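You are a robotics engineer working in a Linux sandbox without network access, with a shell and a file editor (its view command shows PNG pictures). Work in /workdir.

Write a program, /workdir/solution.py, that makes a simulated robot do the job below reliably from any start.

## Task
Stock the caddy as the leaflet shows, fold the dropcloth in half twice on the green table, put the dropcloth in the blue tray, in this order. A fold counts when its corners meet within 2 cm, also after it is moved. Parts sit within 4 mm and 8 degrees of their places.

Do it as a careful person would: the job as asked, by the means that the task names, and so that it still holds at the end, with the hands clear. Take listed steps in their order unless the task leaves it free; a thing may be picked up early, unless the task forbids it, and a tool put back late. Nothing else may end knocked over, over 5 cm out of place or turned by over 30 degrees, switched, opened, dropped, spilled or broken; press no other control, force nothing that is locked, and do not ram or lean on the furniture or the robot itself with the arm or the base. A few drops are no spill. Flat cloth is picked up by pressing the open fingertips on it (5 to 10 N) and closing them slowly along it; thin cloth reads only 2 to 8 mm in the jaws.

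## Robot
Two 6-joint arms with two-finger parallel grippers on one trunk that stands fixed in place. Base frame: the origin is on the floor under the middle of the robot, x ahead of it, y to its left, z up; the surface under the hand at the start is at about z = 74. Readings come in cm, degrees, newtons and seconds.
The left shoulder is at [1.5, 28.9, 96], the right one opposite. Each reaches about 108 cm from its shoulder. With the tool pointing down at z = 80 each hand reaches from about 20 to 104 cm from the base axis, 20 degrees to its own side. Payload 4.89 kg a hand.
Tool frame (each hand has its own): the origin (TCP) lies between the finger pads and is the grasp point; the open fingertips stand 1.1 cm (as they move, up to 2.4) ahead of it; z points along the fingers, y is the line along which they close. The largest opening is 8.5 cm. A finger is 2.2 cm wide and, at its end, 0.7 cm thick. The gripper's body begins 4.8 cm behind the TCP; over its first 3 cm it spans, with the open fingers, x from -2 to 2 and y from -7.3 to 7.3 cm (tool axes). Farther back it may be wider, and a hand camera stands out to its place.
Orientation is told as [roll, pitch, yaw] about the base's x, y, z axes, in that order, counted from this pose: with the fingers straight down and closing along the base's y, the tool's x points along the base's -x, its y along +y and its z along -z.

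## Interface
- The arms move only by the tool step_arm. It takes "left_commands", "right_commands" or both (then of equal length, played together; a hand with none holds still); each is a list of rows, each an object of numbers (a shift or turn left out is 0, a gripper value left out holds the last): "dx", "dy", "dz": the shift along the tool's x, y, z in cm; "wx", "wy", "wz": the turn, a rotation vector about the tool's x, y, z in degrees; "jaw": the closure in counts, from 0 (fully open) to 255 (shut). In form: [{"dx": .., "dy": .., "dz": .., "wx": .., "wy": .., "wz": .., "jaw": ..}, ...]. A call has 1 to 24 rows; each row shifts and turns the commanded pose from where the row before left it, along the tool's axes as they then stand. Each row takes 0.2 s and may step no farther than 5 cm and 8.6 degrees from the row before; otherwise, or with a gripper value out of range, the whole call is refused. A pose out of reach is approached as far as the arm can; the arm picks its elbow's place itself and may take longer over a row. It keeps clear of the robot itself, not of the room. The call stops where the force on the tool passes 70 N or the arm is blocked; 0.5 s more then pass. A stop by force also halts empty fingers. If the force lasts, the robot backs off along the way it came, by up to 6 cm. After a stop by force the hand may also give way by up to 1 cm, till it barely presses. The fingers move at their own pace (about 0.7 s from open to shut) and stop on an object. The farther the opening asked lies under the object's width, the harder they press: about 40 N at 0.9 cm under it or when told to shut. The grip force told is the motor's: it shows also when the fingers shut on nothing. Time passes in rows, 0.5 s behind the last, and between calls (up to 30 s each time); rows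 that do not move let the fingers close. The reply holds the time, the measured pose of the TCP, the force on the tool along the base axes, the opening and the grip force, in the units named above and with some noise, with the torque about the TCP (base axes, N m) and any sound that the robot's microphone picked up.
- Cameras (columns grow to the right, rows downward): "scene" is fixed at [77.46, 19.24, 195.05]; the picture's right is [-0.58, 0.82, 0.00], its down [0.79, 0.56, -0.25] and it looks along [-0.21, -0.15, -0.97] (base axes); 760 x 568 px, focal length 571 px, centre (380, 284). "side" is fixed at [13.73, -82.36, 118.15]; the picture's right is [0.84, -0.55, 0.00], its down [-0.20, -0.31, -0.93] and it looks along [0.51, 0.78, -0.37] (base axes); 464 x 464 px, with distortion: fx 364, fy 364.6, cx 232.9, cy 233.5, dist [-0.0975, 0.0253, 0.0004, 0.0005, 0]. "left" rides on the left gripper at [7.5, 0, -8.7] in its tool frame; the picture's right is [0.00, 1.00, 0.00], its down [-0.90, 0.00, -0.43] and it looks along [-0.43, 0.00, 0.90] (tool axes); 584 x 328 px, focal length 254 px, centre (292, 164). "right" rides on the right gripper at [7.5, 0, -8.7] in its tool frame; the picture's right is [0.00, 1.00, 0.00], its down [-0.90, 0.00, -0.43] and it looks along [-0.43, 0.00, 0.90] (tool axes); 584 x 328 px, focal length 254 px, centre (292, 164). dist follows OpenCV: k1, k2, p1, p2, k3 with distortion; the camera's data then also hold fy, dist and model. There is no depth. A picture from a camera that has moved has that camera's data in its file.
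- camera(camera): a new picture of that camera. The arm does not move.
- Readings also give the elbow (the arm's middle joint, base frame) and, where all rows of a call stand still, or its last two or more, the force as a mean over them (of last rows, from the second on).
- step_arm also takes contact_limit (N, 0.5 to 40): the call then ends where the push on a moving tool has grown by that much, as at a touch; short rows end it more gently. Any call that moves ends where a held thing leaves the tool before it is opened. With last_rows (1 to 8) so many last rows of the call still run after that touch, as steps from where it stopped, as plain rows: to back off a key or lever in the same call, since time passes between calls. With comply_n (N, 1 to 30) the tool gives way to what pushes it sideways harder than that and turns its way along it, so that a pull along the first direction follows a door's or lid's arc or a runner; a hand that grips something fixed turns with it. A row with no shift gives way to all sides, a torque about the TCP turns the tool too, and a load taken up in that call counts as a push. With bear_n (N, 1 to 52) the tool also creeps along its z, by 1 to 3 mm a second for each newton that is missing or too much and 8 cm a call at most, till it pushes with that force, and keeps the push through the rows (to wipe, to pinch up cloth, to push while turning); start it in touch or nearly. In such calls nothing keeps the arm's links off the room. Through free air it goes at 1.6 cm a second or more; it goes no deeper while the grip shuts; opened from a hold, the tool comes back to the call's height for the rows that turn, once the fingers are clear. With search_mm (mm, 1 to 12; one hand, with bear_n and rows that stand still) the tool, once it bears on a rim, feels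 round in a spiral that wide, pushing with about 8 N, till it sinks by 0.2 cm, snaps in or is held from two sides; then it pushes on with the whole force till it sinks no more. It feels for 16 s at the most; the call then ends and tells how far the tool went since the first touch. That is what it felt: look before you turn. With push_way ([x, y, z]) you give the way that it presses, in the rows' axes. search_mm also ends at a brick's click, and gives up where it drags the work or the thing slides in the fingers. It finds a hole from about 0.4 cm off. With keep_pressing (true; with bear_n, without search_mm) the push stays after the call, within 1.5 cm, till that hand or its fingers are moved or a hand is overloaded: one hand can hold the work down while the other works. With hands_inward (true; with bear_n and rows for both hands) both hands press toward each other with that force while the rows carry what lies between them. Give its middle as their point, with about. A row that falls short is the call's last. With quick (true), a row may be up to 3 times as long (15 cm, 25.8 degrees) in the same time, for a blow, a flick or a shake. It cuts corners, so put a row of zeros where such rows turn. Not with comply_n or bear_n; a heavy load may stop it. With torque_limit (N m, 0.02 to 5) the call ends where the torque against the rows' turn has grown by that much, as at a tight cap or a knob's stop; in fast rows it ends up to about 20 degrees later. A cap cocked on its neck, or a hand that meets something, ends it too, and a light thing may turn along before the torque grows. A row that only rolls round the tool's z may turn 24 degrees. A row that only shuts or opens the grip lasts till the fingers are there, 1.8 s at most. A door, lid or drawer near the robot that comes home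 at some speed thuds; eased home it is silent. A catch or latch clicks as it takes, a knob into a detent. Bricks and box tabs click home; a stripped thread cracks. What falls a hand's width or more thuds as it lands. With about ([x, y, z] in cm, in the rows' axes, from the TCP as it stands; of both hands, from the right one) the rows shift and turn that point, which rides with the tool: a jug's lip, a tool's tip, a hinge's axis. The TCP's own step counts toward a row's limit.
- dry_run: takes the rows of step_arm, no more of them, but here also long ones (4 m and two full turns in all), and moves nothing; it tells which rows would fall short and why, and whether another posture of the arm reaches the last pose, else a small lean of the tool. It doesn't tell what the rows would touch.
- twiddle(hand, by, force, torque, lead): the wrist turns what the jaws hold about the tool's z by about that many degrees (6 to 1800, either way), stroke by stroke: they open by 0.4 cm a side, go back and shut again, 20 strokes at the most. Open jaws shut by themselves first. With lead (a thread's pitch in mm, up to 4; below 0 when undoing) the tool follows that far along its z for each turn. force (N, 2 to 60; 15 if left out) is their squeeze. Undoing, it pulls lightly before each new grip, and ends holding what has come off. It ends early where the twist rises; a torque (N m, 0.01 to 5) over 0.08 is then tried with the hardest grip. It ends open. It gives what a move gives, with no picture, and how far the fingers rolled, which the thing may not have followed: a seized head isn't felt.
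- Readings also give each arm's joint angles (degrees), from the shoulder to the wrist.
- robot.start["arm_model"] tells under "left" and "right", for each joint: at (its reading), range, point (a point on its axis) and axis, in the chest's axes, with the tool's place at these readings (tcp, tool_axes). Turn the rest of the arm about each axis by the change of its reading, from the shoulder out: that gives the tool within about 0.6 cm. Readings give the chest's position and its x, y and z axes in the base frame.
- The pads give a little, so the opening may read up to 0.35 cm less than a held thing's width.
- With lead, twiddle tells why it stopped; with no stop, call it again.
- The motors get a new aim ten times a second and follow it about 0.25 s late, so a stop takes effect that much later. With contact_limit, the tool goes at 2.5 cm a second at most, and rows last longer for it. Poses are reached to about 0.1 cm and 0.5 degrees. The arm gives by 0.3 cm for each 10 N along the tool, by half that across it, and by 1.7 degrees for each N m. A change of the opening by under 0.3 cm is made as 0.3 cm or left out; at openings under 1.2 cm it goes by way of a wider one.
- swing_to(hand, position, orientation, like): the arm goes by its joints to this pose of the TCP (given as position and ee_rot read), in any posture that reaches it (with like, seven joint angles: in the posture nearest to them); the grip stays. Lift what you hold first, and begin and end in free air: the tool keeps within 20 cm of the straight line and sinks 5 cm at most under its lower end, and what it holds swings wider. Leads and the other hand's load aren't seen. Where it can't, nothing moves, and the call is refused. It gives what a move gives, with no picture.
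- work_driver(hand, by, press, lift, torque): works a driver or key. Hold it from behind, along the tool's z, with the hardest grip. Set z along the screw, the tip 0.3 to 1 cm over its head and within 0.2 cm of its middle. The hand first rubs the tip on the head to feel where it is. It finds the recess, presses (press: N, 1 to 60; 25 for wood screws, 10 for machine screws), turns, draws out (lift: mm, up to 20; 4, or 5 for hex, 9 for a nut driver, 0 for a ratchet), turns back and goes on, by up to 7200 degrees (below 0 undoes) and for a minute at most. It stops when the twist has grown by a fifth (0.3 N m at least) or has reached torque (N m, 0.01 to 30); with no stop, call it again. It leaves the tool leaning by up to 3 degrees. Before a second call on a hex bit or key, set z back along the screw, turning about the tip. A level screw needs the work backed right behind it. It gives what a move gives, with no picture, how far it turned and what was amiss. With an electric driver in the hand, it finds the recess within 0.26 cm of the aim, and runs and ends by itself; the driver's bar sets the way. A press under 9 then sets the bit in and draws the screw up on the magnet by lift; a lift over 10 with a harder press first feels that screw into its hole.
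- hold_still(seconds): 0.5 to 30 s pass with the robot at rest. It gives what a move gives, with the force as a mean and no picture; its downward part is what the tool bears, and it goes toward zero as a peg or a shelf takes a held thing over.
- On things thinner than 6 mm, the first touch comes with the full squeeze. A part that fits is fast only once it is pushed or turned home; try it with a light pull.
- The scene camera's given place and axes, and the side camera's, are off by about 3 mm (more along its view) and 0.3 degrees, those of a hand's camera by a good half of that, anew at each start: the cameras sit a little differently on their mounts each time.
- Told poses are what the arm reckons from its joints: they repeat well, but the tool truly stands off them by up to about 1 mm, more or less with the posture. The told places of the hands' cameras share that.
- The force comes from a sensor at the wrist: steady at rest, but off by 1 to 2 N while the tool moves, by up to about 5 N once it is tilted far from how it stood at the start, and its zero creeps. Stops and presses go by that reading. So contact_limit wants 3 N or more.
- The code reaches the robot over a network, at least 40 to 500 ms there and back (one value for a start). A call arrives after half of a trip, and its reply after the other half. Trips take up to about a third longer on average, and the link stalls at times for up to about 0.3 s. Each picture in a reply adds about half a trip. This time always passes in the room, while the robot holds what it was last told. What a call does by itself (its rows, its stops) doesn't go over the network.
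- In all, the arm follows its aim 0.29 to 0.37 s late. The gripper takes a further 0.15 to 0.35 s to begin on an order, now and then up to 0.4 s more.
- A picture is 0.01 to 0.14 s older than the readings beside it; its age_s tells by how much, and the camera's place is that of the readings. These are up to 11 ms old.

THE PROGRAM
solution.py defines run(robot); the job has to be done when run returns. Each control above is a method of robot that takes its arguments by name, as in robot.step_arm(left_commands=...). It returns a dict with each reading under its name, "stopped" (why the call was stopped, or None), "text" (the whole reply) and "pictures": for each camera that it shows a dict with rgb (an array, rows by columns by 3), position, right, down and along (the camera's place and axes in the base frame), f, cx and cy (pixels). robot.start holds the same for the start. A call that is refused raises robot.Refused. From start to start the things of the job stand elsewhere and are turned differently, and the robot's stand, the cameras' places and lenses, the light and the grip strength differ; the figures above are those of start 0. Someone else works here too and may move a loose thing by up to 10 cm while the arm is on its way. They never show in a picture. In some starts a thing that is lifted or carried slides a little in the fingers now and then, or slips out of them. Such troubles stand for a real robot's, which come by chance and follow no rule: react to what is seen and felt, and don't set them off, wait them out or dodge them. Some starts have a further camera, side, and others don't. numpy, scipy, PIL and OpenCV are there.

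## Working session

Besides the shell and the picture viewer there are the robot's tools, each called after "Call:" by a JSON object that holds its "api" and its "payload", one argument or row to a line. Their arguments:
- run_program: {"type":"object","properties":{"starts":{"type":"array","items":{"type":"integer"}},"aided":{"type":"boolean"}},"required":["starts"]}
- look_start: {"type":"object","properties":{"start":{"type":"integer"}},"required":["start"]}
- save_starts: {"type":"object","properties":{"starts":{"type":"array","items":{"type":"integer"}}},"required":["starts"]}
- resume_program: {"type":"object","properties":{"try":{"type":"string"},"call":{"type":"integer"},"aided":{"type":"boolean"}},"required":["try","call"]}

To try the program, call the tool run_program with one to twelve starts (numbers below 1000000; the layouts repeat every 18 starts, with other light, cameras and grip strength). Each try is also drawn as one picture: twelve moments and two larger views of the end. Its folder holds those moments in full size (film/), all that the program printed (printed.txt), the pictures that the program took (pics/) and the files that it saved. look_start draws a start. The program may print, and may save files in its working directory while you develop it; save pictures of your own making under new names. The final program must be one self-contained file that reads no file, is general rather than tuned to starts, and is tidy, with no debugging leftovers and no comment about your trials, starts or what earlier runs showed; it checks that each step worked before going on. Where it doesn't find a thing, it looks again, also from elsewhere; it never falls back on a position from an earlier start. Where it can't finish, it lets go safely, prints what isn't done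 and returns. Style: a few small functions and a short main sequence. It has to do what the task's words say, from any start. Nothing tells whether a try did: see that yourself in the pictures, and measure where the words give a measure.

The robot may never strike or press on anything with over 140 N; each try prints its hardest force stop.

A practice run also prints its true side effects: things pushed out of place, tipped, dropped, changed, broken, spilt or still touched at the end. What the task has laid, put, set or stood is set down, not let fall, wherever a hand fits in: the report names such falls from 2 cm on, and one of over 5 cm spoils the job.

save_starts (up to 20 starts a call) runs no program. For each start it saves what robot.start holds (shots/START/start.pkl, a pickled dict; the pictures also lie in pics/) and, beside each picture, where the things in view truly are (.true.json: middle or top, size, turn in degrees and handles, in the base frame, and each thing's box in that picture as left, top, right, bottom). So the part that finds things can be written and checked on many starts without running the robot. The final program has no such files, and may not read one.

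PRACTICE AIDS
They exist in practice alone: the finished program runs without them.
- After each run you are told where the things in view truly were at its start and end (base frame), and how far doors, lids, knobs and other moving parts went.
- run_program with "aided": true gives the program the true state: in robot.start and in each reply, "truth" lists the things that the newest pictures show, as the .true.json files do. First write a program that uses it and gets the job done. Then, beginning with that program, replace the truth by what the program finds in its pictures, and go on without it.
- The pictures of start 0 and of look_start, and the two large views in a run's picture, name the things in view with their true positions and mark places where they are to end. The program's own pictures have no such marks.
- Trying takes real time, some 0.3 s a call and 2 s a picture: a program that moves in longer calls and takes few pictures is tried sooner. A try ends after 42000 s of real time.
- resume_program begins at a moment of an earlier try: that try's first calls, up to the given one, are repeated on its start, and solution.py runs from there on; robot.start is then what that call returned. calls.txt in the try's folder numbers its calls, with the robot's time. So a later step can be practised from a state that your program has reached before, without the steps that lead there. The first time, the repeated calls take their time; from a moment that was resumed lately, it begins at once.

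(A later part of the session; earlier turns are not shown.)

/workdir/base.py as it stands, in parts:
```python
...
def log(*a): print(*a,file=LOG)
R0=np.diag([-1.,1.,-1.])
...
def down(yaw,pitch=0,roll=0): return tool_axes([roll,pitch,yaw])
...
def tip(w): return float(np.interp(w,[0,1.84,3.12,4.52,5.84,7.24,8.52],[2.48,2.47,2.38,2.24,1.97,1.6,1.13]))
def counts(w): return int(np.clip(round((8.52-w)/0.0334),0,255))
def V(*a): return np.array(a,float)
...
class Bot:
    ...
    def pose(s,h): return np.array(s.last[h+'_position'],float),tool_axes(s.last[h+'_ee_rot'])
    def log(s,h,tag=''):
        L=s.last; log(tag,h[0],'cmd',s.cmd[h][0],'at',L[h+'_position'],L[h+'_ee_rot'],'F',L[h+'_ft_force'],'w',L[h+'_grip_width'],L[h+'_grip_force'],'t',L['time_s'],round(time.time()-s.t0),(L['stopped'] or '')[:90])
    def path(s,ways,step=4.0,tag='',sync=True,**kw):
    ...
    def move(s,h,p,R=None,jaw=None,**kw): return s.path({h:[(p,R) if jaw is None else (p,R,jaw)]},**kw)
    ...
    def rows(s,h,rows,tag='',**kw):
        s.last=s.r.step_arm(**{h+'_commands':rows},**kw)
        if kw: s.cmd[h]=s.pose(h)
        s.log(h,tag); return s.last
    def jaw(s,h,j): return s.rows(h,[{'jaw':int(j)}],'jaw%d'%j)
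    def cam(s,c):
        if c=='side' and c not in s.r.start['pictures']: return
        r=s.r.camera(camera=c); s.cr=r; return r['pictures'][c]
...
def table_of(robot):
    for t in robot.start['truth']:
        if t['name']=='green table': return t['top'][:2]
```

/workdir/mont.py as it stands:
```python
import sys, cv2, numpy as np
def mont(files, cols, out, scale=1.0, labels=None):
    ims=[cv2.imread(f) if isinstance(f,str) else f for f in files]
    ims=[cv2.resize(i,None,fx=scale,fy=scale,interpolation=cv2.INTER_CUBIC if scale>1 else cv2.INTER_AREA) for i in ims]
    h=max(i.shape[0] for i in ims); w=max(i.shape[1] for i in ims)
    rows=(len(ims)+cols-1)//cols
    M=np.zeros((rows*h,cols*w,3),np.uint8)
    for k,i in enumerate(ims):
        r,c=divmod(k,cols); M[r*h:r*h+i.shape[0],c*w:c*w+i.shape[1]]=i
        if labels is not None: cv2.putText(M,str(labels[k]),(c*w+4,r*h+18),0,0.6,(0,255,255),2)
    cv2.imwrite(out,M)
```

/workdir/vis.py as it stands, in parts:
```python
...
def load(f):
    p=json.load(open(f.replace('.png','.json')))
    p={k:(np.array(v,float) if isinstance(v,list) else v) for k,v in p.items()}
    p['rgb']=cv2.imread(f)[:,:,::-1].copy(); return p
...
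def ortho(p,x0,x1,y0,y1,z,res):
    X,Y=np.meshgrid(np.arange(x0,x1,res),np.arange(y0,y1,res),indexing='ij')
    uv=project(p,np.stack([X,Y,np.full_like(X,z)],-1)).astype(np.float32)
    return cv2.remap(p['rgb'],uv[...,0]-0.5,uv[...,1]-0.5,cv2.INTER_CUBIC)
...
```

View /workdir/v/a.png

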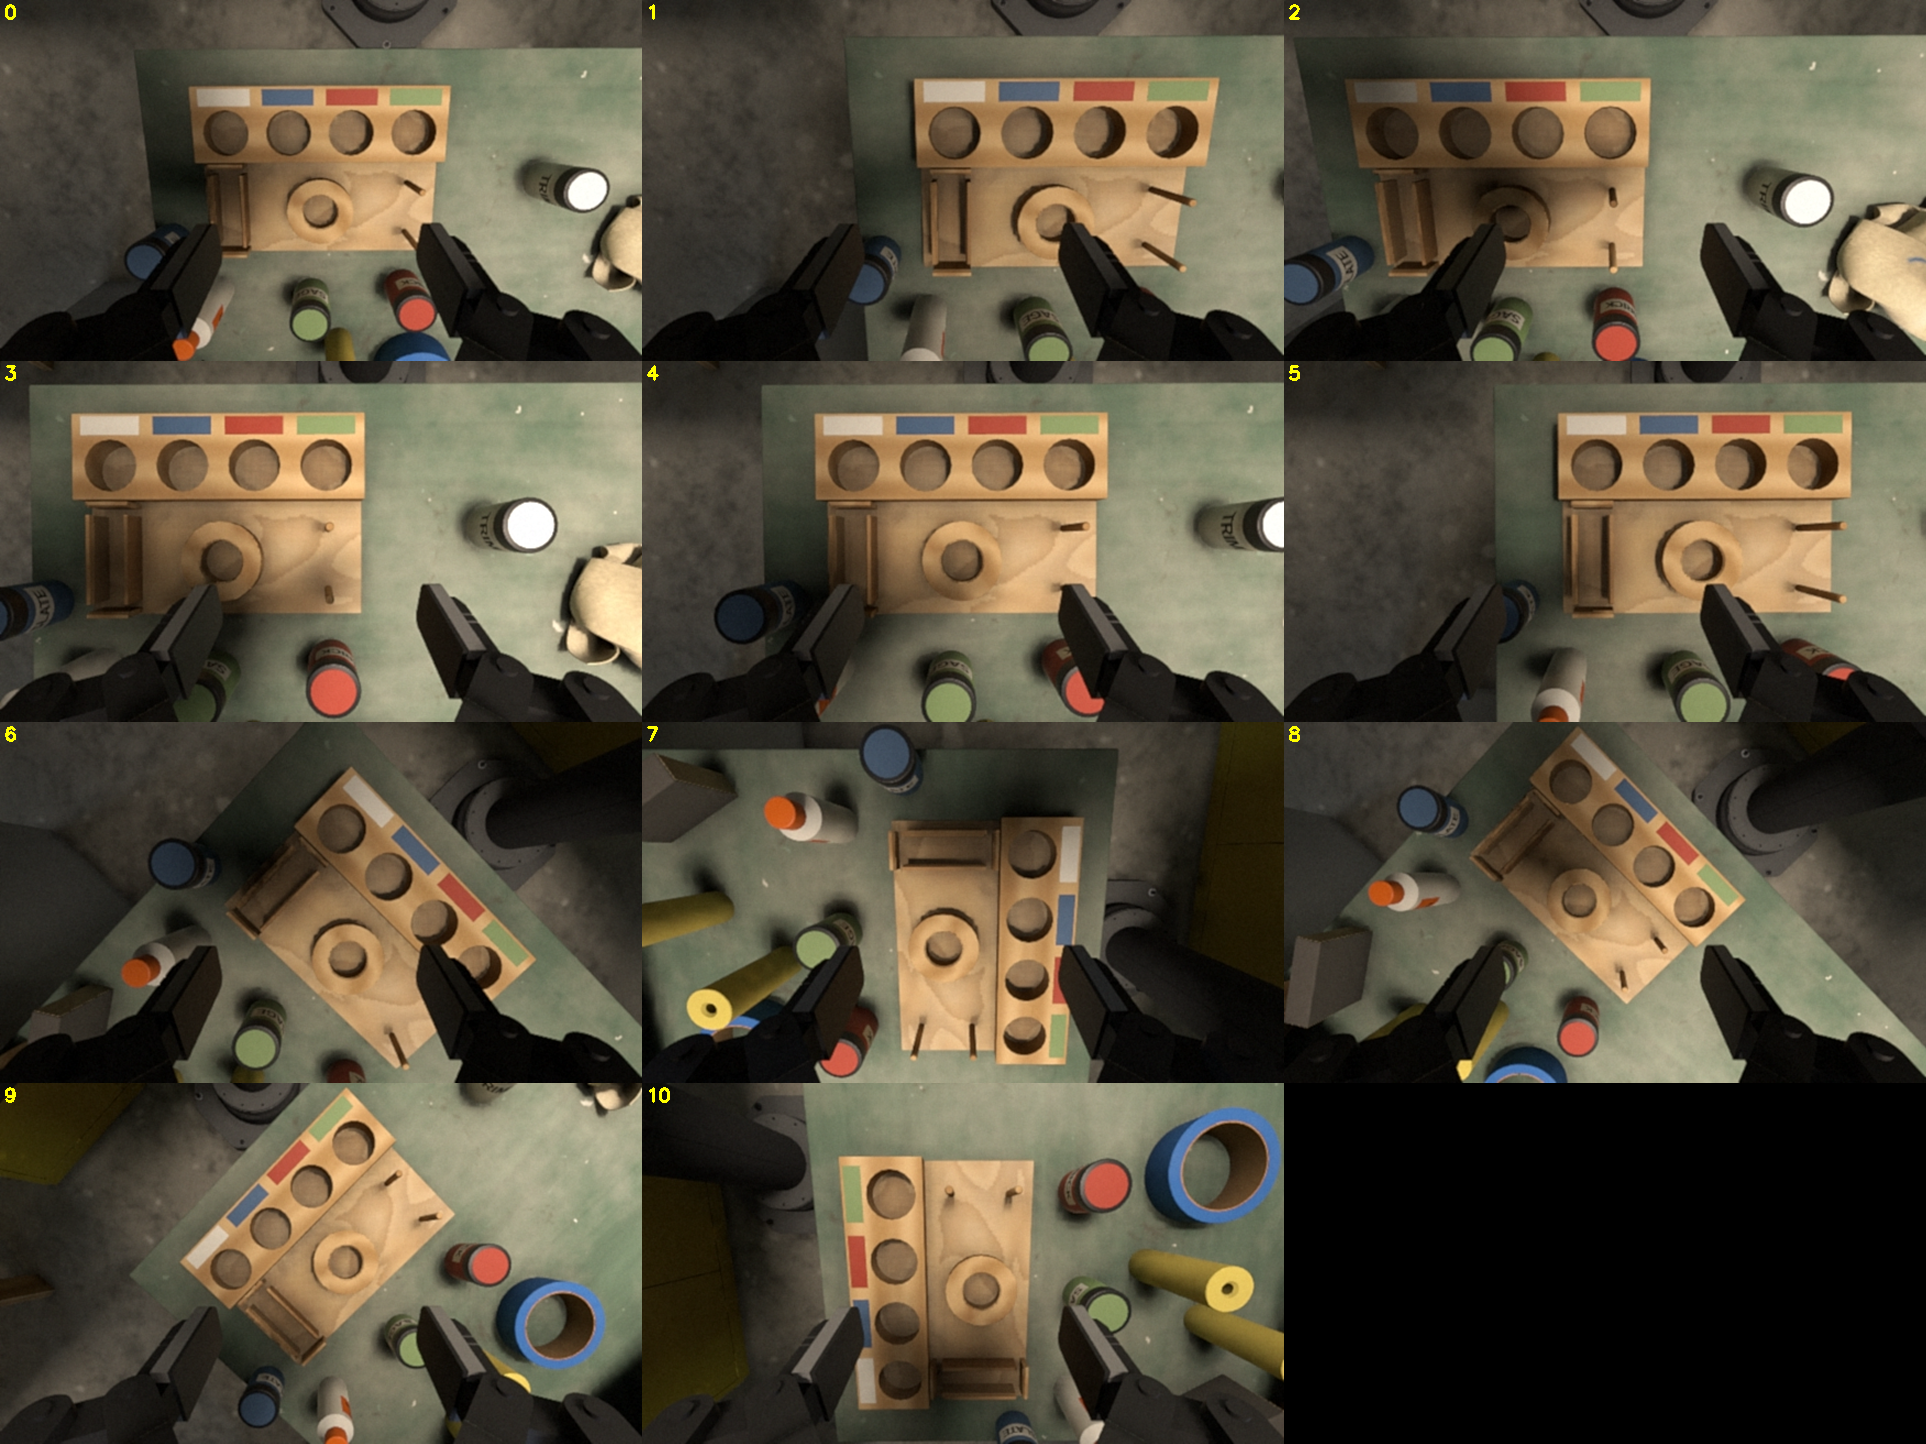

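```bash
cd /workdir; python3 -c "
from mont import *
from vis import *
f=sorted(glob.glob('runs/006_start1/pics/*_right.png'))[1:]
P=[load(x) for x in f]
def grid(im,x0,y0,res):
    im=np.ascontiguousarray(im[:,:,::-1])
    for k in range(-14,15,2):
        c=int((k-y0)/res); r=int((k-x0)/res)
        im[::4,c:c+1]=(255,255,0); im[r:r+1,::4]=(255,255,0)
        cv2.putText(im,str(k),(c+2,12),0,0.4,(255,255,255),1); cv2.putText(im,str(k),(2,r-2),0,0.4,(255,255,255),1)
    return im
res=0.03
ims=[grid(ortho(P[i],54-10.5,54+10.5,-23-14.5,-23+14.5,z,res),-10.5,-14.5,res) for i,z in [(4,77),(5,77),(7,77),(5,76.4)]]
mont(ims,2,'v/a.png',1)
"
```

```text
(no output)
```

View /workdir/v/a.png

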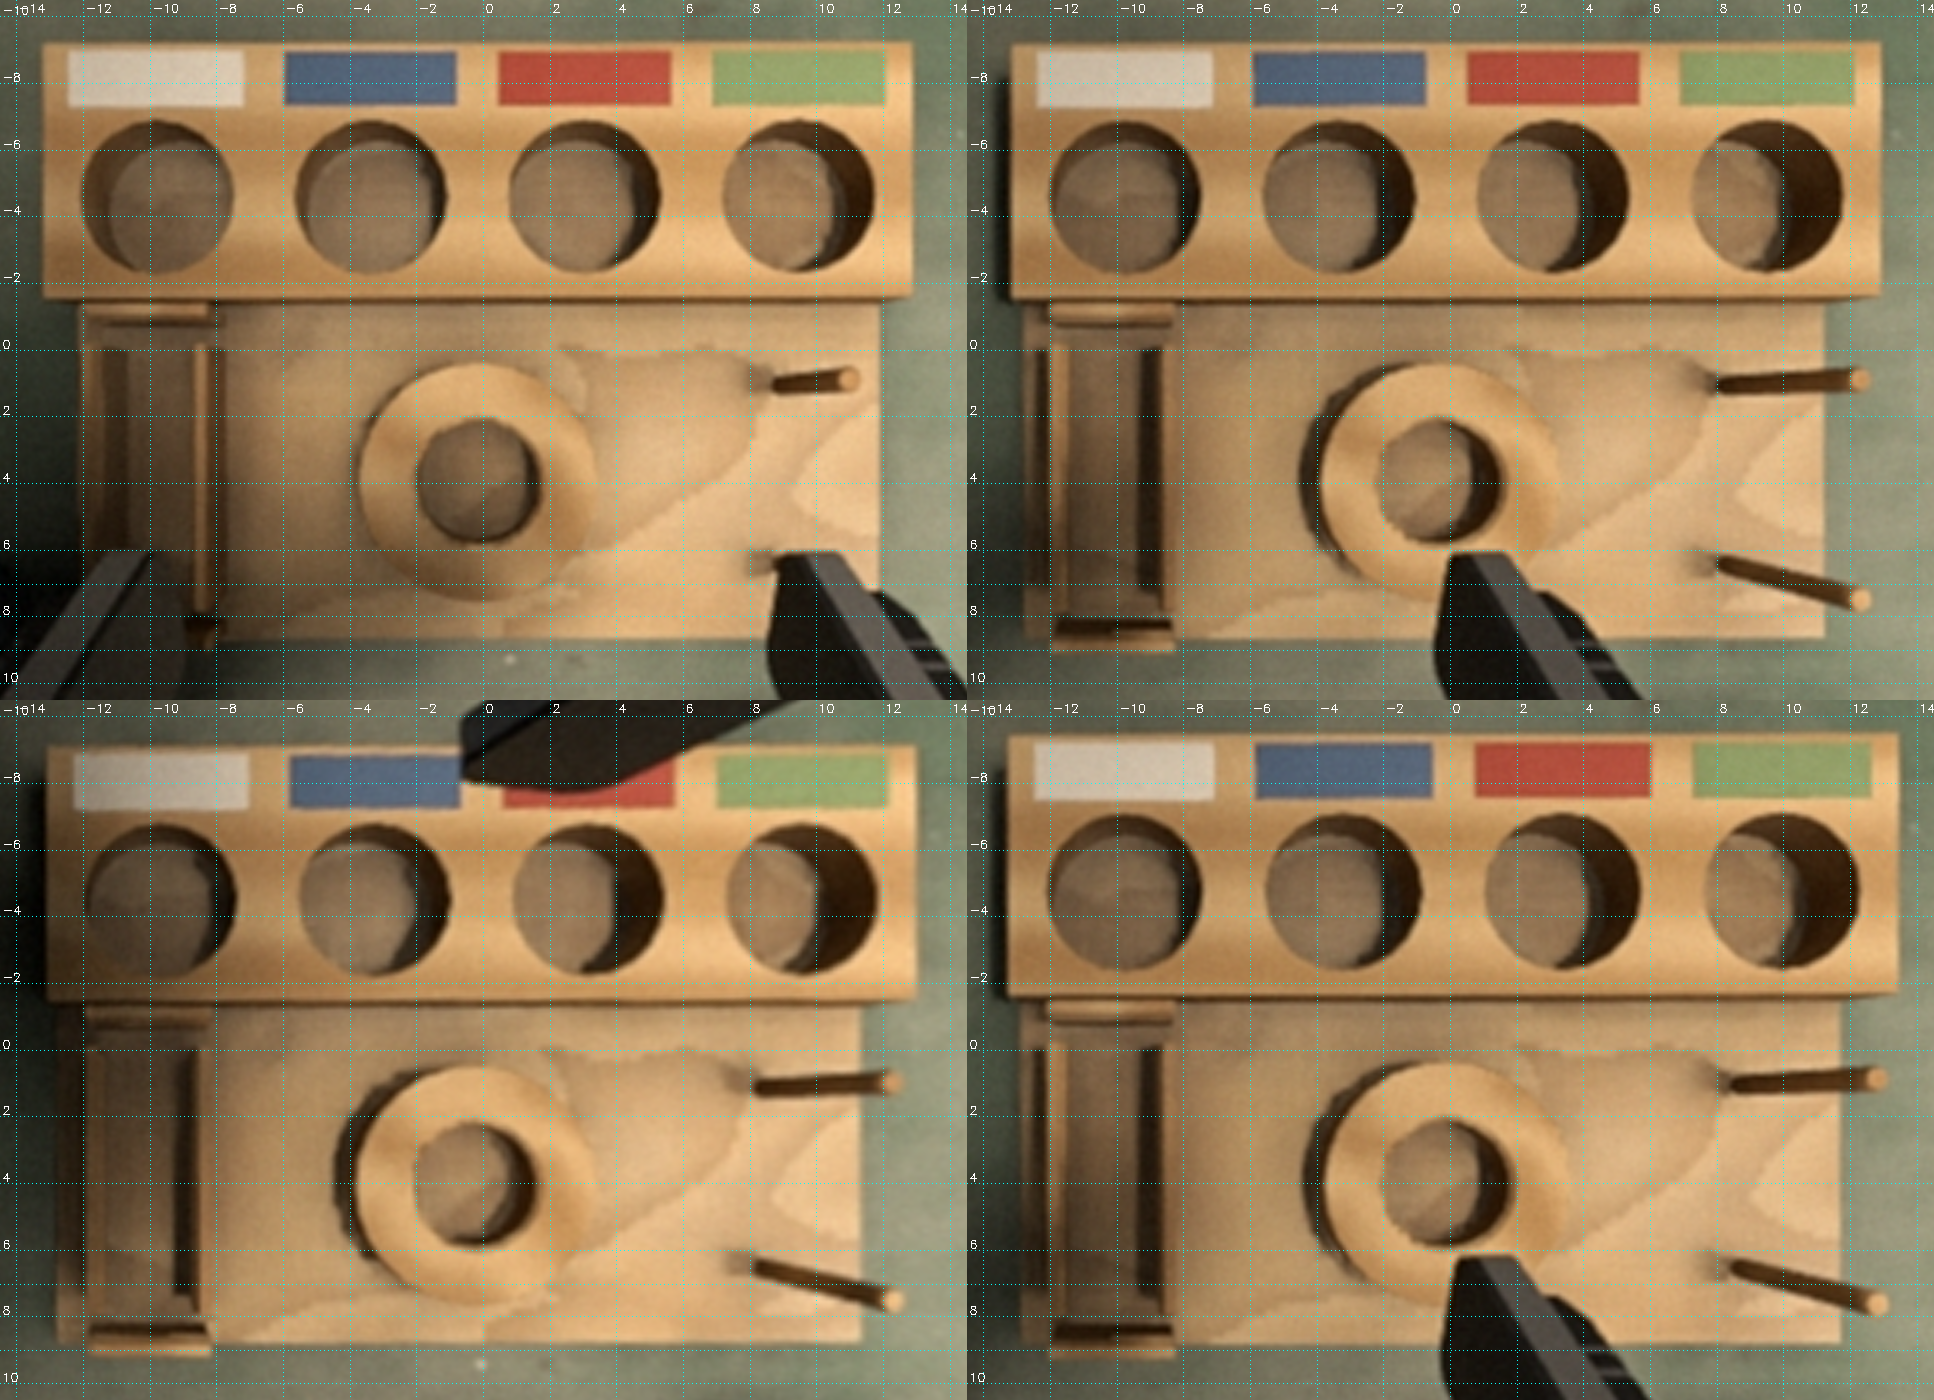

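```bash
cd /workdir
python3 -c "
from mont import *
from vis import *
def grid(im,x0,y0,res,st=2):
    im=np.ascontiguousarray(im[:,:,::-1]); im=(255*(im/255.)**0.6).astype(np.uint8)
    for k in range(-60,70,st):
        c=int((k-y0)/res); r=int((k-x0)/res)
        if c>=0: im[::4,c:c+1]=(255,255,0); cv2.putText(im,str(k),(c+2,12),0,0.35,(255,255,255),1)
        if r>=0: im[r:r+1,::4]=(255,255,0); cv2.putText(im,str(k),(2,r-2),0,0.35,(255,255,255),1)
    return im
res=0.07
ims=[grid(ortho(load(f),44+28,44+46,-28-26,-28+32,z,res),28,-26,res) for f,z in [('runs/003_start0/pics/002_right.png',84),('runs/003_start0/pics/024_right.png',84),('runs/003_start0/pics/002_right.png',74),('runs/003_start0/pics/000_right.png',84)]]
ims+=[grid(ortho(load('shots/6/pics/000_scene.png'),54+28,54+58,-33-26,-33+32,84,res),28,-26,res),grid(ortho(load('shots/7/pics/000_scene.png'),39+28,39+58,-33-26,-33+32,84,res),28,-26,res)]
mont(ims,2,'v/a.png',1)
"
```

```text
(no output)
```

View /workdir/v/a.png

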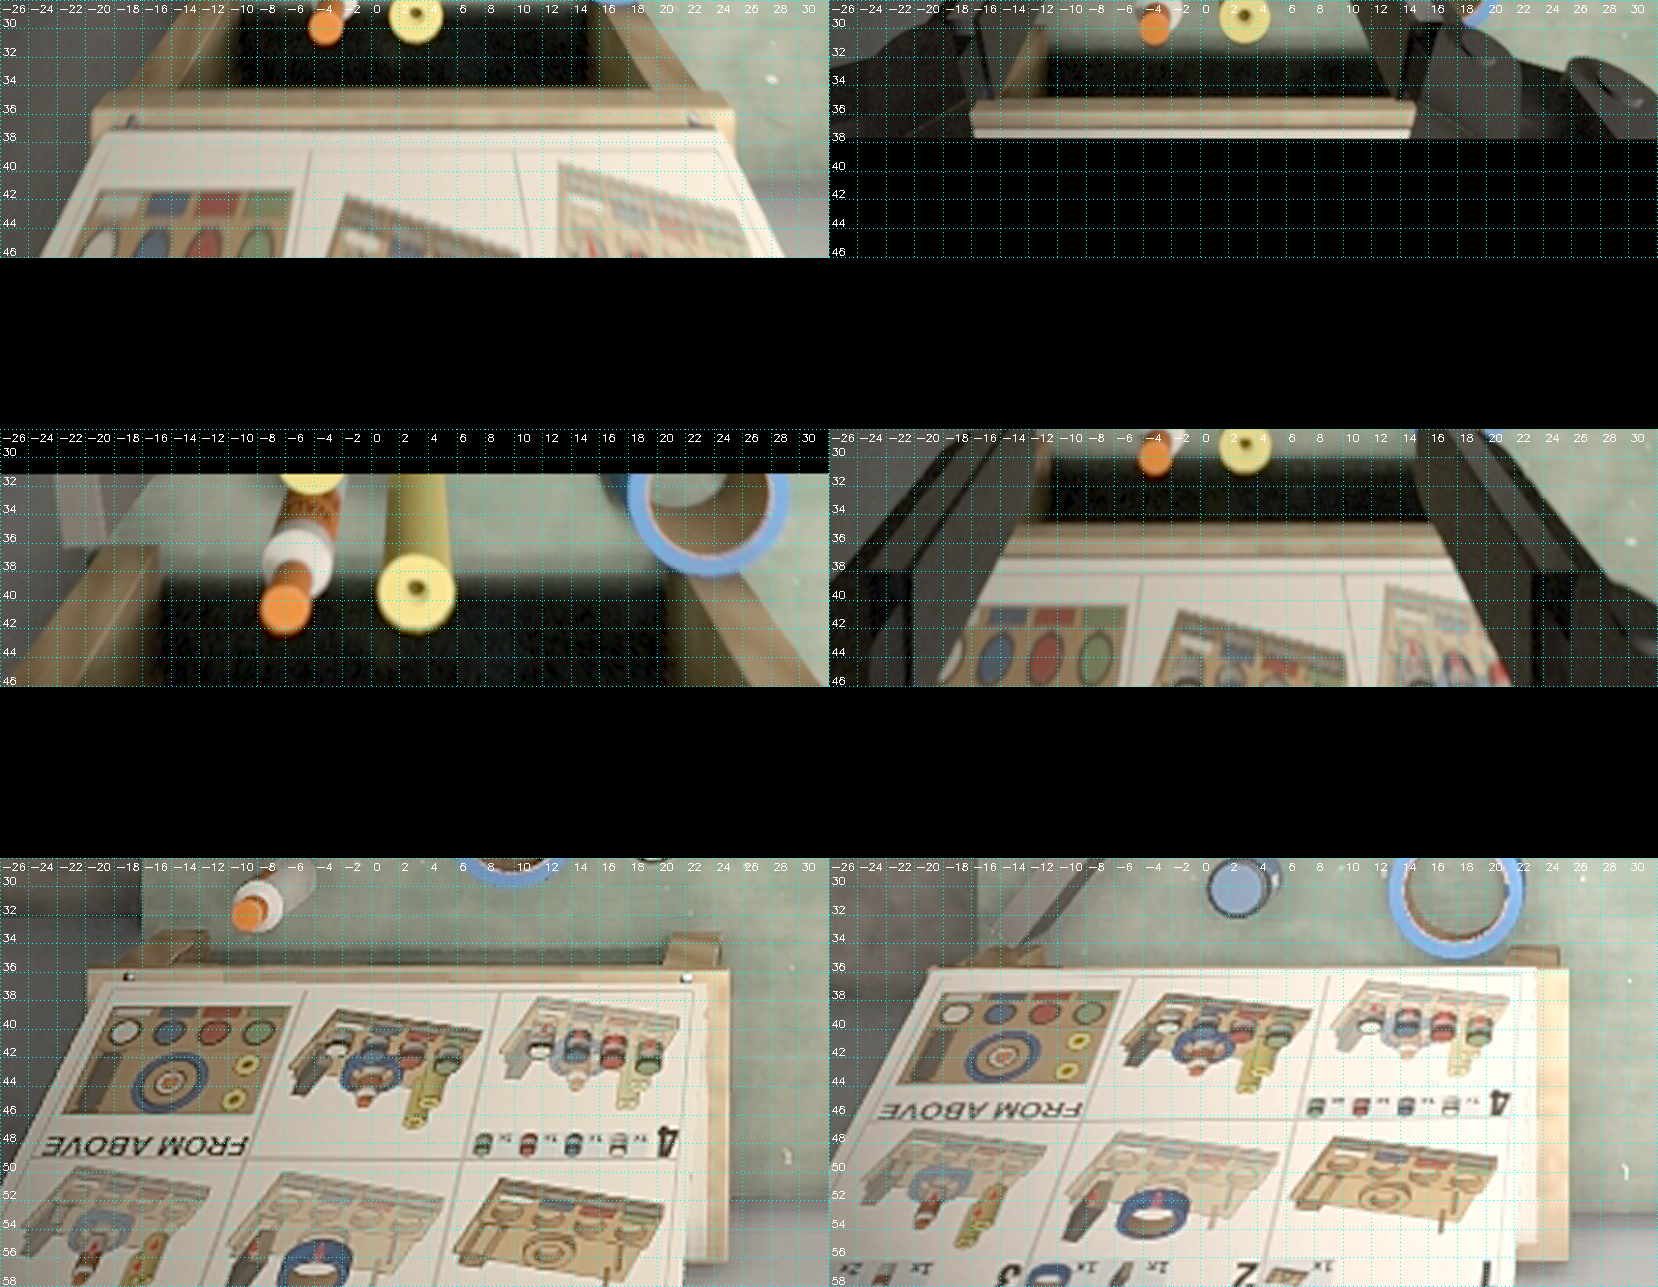

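```bash
cd /workdir
cat > plan.py <<'E'
def hand_points(w):
    t=tip(w); pts=[]
    for h,out,half in [(0,0.8,1.1),(1,0.9,1.1),(2,1.2,1.1),(3,1.7,1.4),(4.2,2.6,1.8),(5.5,3.1,2.0)]:
        pts+=[(x,s*y,t-h) for x in(-half,0,half) for y in(w/2,w/2+out) for s in(-1,1)]
    for z,y in[(-4.8,w/2+3.1),(-6.3,6.4+w*0.106),(-7.8,6.4+w*0.106)]:
        pts+=[(x,k*y,z) for x in(-2,2) for k in np.linspace(-1,1,7)]
    for z in(-8,-11,-14,-18,-24): pts+=[(4.5*np.cos(a),4.5*np.sin(a),z) for a in np.arange(12)*np.pi/6]
    pts+=[(x,y,z) for x in(5.5,10) for y in(-2.5,0,2.5) for z in(-7.5,-11.5)]
    return np.array(pts)
def rot2(a): a=np.radians(a); return np.array([[np.cos(a),-np.sin(a)],[np.sin(a),np.cos(a)]])
def clearance(P,obs,c):
    d=np.full(len(P),9.0)
    for xy,half,rad,yaw,top in obs:
        q=np.abs((P[:,:2]-xy)@rot2(yaw))-half
        side=np.linalg.norm(np.maximum(q,0),axis=1)+np.minimum(q.max(1),0)-rad
        d=np.minimum(d,np.maximum(side,P[:,2]-top))
    front=(c[0]+35.5-P[:,0]+0.72*np.maximum(P[:,2]-84.3,0))*np.where(P[:,2]>84.3,0.8,1)
    d=np.minimum(d,np.maximum(front,np.abs(P[:,1]-c[1]-3)-22.5))
    return d.min()
SIZE={'block':((1.25,4.6),0,6.6,2.5),'tape':((0,0),5,3.6,1.2),'bottle':((0,0),1.8,10,3.6),'sleeve':((0,0),1.75,10,3.5),'pot':((0,0),2.25,5.8,4.5)}
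def body(p,floor=74): s=SIZE[p['kind']]; return (p['xy'],np.array(s[0]),s[1],p['yaw'],floor+s[2])
def grasps(p):
    k=p['kind']; top=74+SIZE[k][2]; w=SIZE[k][3]; c=V(*p['xy'],0)
    if k=='block':
        for flip in(0,180):
            yaw=(p['yaw']+90+flip+180)%360-180
            for off in(0,-1.5,1.5,-3,3):
                for pitch in(0,-15,15,-30,30):
                    for roll in(0,-8,8,-16,16):
                        for deep in(3,2):
                            R=down(yaw,pitch,roll)
                            yield c+down(yaw)[:,0]*off+V(0,0,top-deep)-R[:,2]*tip(w),R,abs(yaw)/400+abs(off)/15+abs(pitch)/60+abs(roll)/15+(3-deep)*.15
    else:
        for yaw in range(-120,121,10):
            R=down(yaw)
            if k=='tape':
                for s in(-1,1): yield c+s*4.4*R[:,1]+V(0,0,top-1.7+tip(w)),R,abs(yaw)/400
            else: yield c+V(0,0,top-{'pot':2.2,'sleeve':3.6,'bottle':4.8}[k]+tip(w)),R,abs(yaw)/400
def plan(p,obs,c):
    H=hand_points(SIZE[p['kind']][3]+1.4); best=None
    for t,R,cost in grasps(p):
        cl=clearance(t+H@R.T,obs,c); sc=min(cl,1.2)-cost
        if best is None or sc>best[0]: best=(sc,cl,t,R)
    return best[1:]
E
cat base.py plan.py > solution.py; cat >> solution.py <<'E'
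KIND={'sample':'pot','roller':'sleeve','tape':'tape','filler':'bottle','block':'block'}
def parts_of(truth):
    return [dict(name=t['name'].split()[0],kind=KIND[t['name'].split()[1]],xy=V(*t['centre'][:2]),yaw=t['yaw'],z=t['centre'][2],tilt=t['tilt']) for t in truth if len(t['name'].split())>1 and t['name'].split()[1] in KIND]
def run(robot):
    b=Bot(robot); tx,ty=table_of(robot); h='right'; c=V(tx-21.5,ty-43); cx,cy=c; N=[0]
    def snap(tag,cam=h):
        import pickle
        p=b.cam(cam); N[0]+=1
        pickle.dump(dict(pic=p,truth=b.cr.get('truth'),tcp=b.pose(h),w=b.last[h+'_grip_width'],tag=tag),open(f'snap{N[0]:03d}_{tag}.pkl','wb')); return parts_of(b.cr['truth'])
    def view(tag,x,y,z,yaw,pitch):
        R=down(yaw,pitch); b.move(h,V(x,y,z)-R@V(7.5,0,-8.7),R,step=4.8); return snap(tag)
    b.path({'left':[(V(45,42,108),down(0))],h:[(V(42,-35,122)-down(0,15)@V(7.5,0,-8.7),down(0,15))]},step=4.8); snap('first')
    for a in [(cx-5,cy,108,0,20),(cx-3,cy-4,104,70,15),(cx+8,cy-4,112,90,25),(cx+8,cy,112,0,30),(cx-3,cy+4,104,-70,15)]: view('cal',*a)
    for a in [(cx+18,cy+16,116,0,12),(cx+18,cy-6,116,0,12),(cx+25,cy-8,110,0,15)]: view('survey',*a)
    parts=snap('scene','scene')
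    for q in parts_of(robot.start['truth']):
        if not any(np.linalg.norm(q['xy']-p['xy'])<1 for p in parts): parts.append(q)
    fixed=[(c+V(-5.4,0),V(3.8,13),0,0,77),(c+V(3.8,-9.95),V(5.2,1.9),0,0,77),(c+V(1,9.8),V(0,0),.35,0,80),(c+V(6.8,9.8),V(0,0),.35,0,80)]
    for name,seat,rim in [('sanding',(3.8,-9.95),77),('painter',(4,0),76.4),('wall',(4,0),76.4),('mini',(6.8,9.8),80),('mini',(1,9.8),80),('sage',(-4.6,9.6),77),('brick',(-4.6,3.2),77),('slate',(-4.6,-3.2),77),('trim',(-4.6,-9.6),77)]:
        p=[q for q in parts if q['name']==name][0]; parts=[q for q in parts if q is not p]; k=p['kind']; w=SIZE[k][3]
        obs=fixed+[body(q) for q in parts]
        for _ in range(3):
            cl,t,R=plan(p,obs,c); log('PLAN',name,p['xy'],'clear',round(cl,2),t,Rot.from_matrix(R@R0).as_euler('xyz',degrees=True))
            hv=t-R[:,2]*(max(89.5,t[2]+7)-t[2])/-R[2,2]
            b.path({h:[(V(*b.cmd[h][0][:2],max(b.cmd[h][0][2],hv[2])),None),(hv,R,counts(w+1.4))]},step=4.8,tag='hover')
            now=[q for q in snap('hover_'+name) if q['name']==name]
            q=min(now,key=lambda q:np.linalg.norm(q['xy']-p['xy'])) if now else p
            if np.linalg.norm(q['xy']-p['xy'])<0.3: break
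            log('MOVED',p,q); p=q
        b.move(h,t,step=0.5,contact_limit=8,tag='descend')
        b.rows(h,[{'jaw':counts(w-0.7)}],'grip'); snap('grip_'+name)
        off=down(0)[:,0]*0; rel=V(*p['xy'],74)-t
        reach=p['xy'][0]+(SIZE[k][1] if k!='block' else np.abs(rot2(p['yaw'])[0])@V(1.25,4.6))-(cx+34.3)
        yaw=Rot.from_matrix(R@R0).as_euler('xyz',degrees=True)[2]
        turn=(-90-p['yaw']+yaw+90)%180-90-yaw if k=='block' else -yaw
        Z=Rot.from_euler('z',turn,degrees=True).as_matrix(); R1=Z@R; rel1=Z@rel
        s=c+seat; up=V(0,0,86.3-74); back=V(-max(reach,0),0,0.4)
        b.path({h:[(t+back,None),(t+back*V(1,1,0)+up,None),(V(*s,86.3)-rel1,R1),(V(*s,rim+0.8)-rel1,None)]},step=[1,3,4,3],tag='carry')
        snap('held_'+name)
        b.move(h,V(*s,74.6)-rel1,step=0.3,contact_limit=6,tag='insert'); log('   foot z',round((b.pose(h)[0]+rel1)[2],2))
        if (b.pose(h)[0]+rel1)[2]>75.1 and b.last[h+'_grip_width']>w-0.45:
            r=b.rows(h,[{}]*3,'search',bear_n=10,search_mm=5); log(r['text'].split('chest axes')[-1]); log('   foot z',round((b.pose(h)[0]+rel1)[2],2))
        b.rows(h,[{'jaw':counts(w+0.8)}],'open')
        b.move(h,V(*b.cmd[h][0][:2],92),step=3); 
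        for q in snap('done_'+name):
            if q['name']==name and np.linalg.norm(q['xy']-s)<5: log('RESULT',name,q['xy']-s,q['z'],q['tilt'],q['yaw'])
        fixed.append(body(dict(p,xy=s,yaw=-90),74.8))
    view('final',cx-3,cy,112,0,20)
    if abs(tx-60.5)<.1 and abs(ty-5)<.1:
        RL=down(-90,-64.4); b.path({h:[(V(55,-5,110),down(90))],'left':[(V(55,25,112)-RL@V(7.5,0,-8.7),RL)]})
        for w in(8.5,5,2.5,0): b.jaw(h,counts(w)); snap('grip%g'%w,'left')
        b.move(h,V(55,-5,110),down(0)); snap('gripside','left')
E
```

```text
(no output)
```

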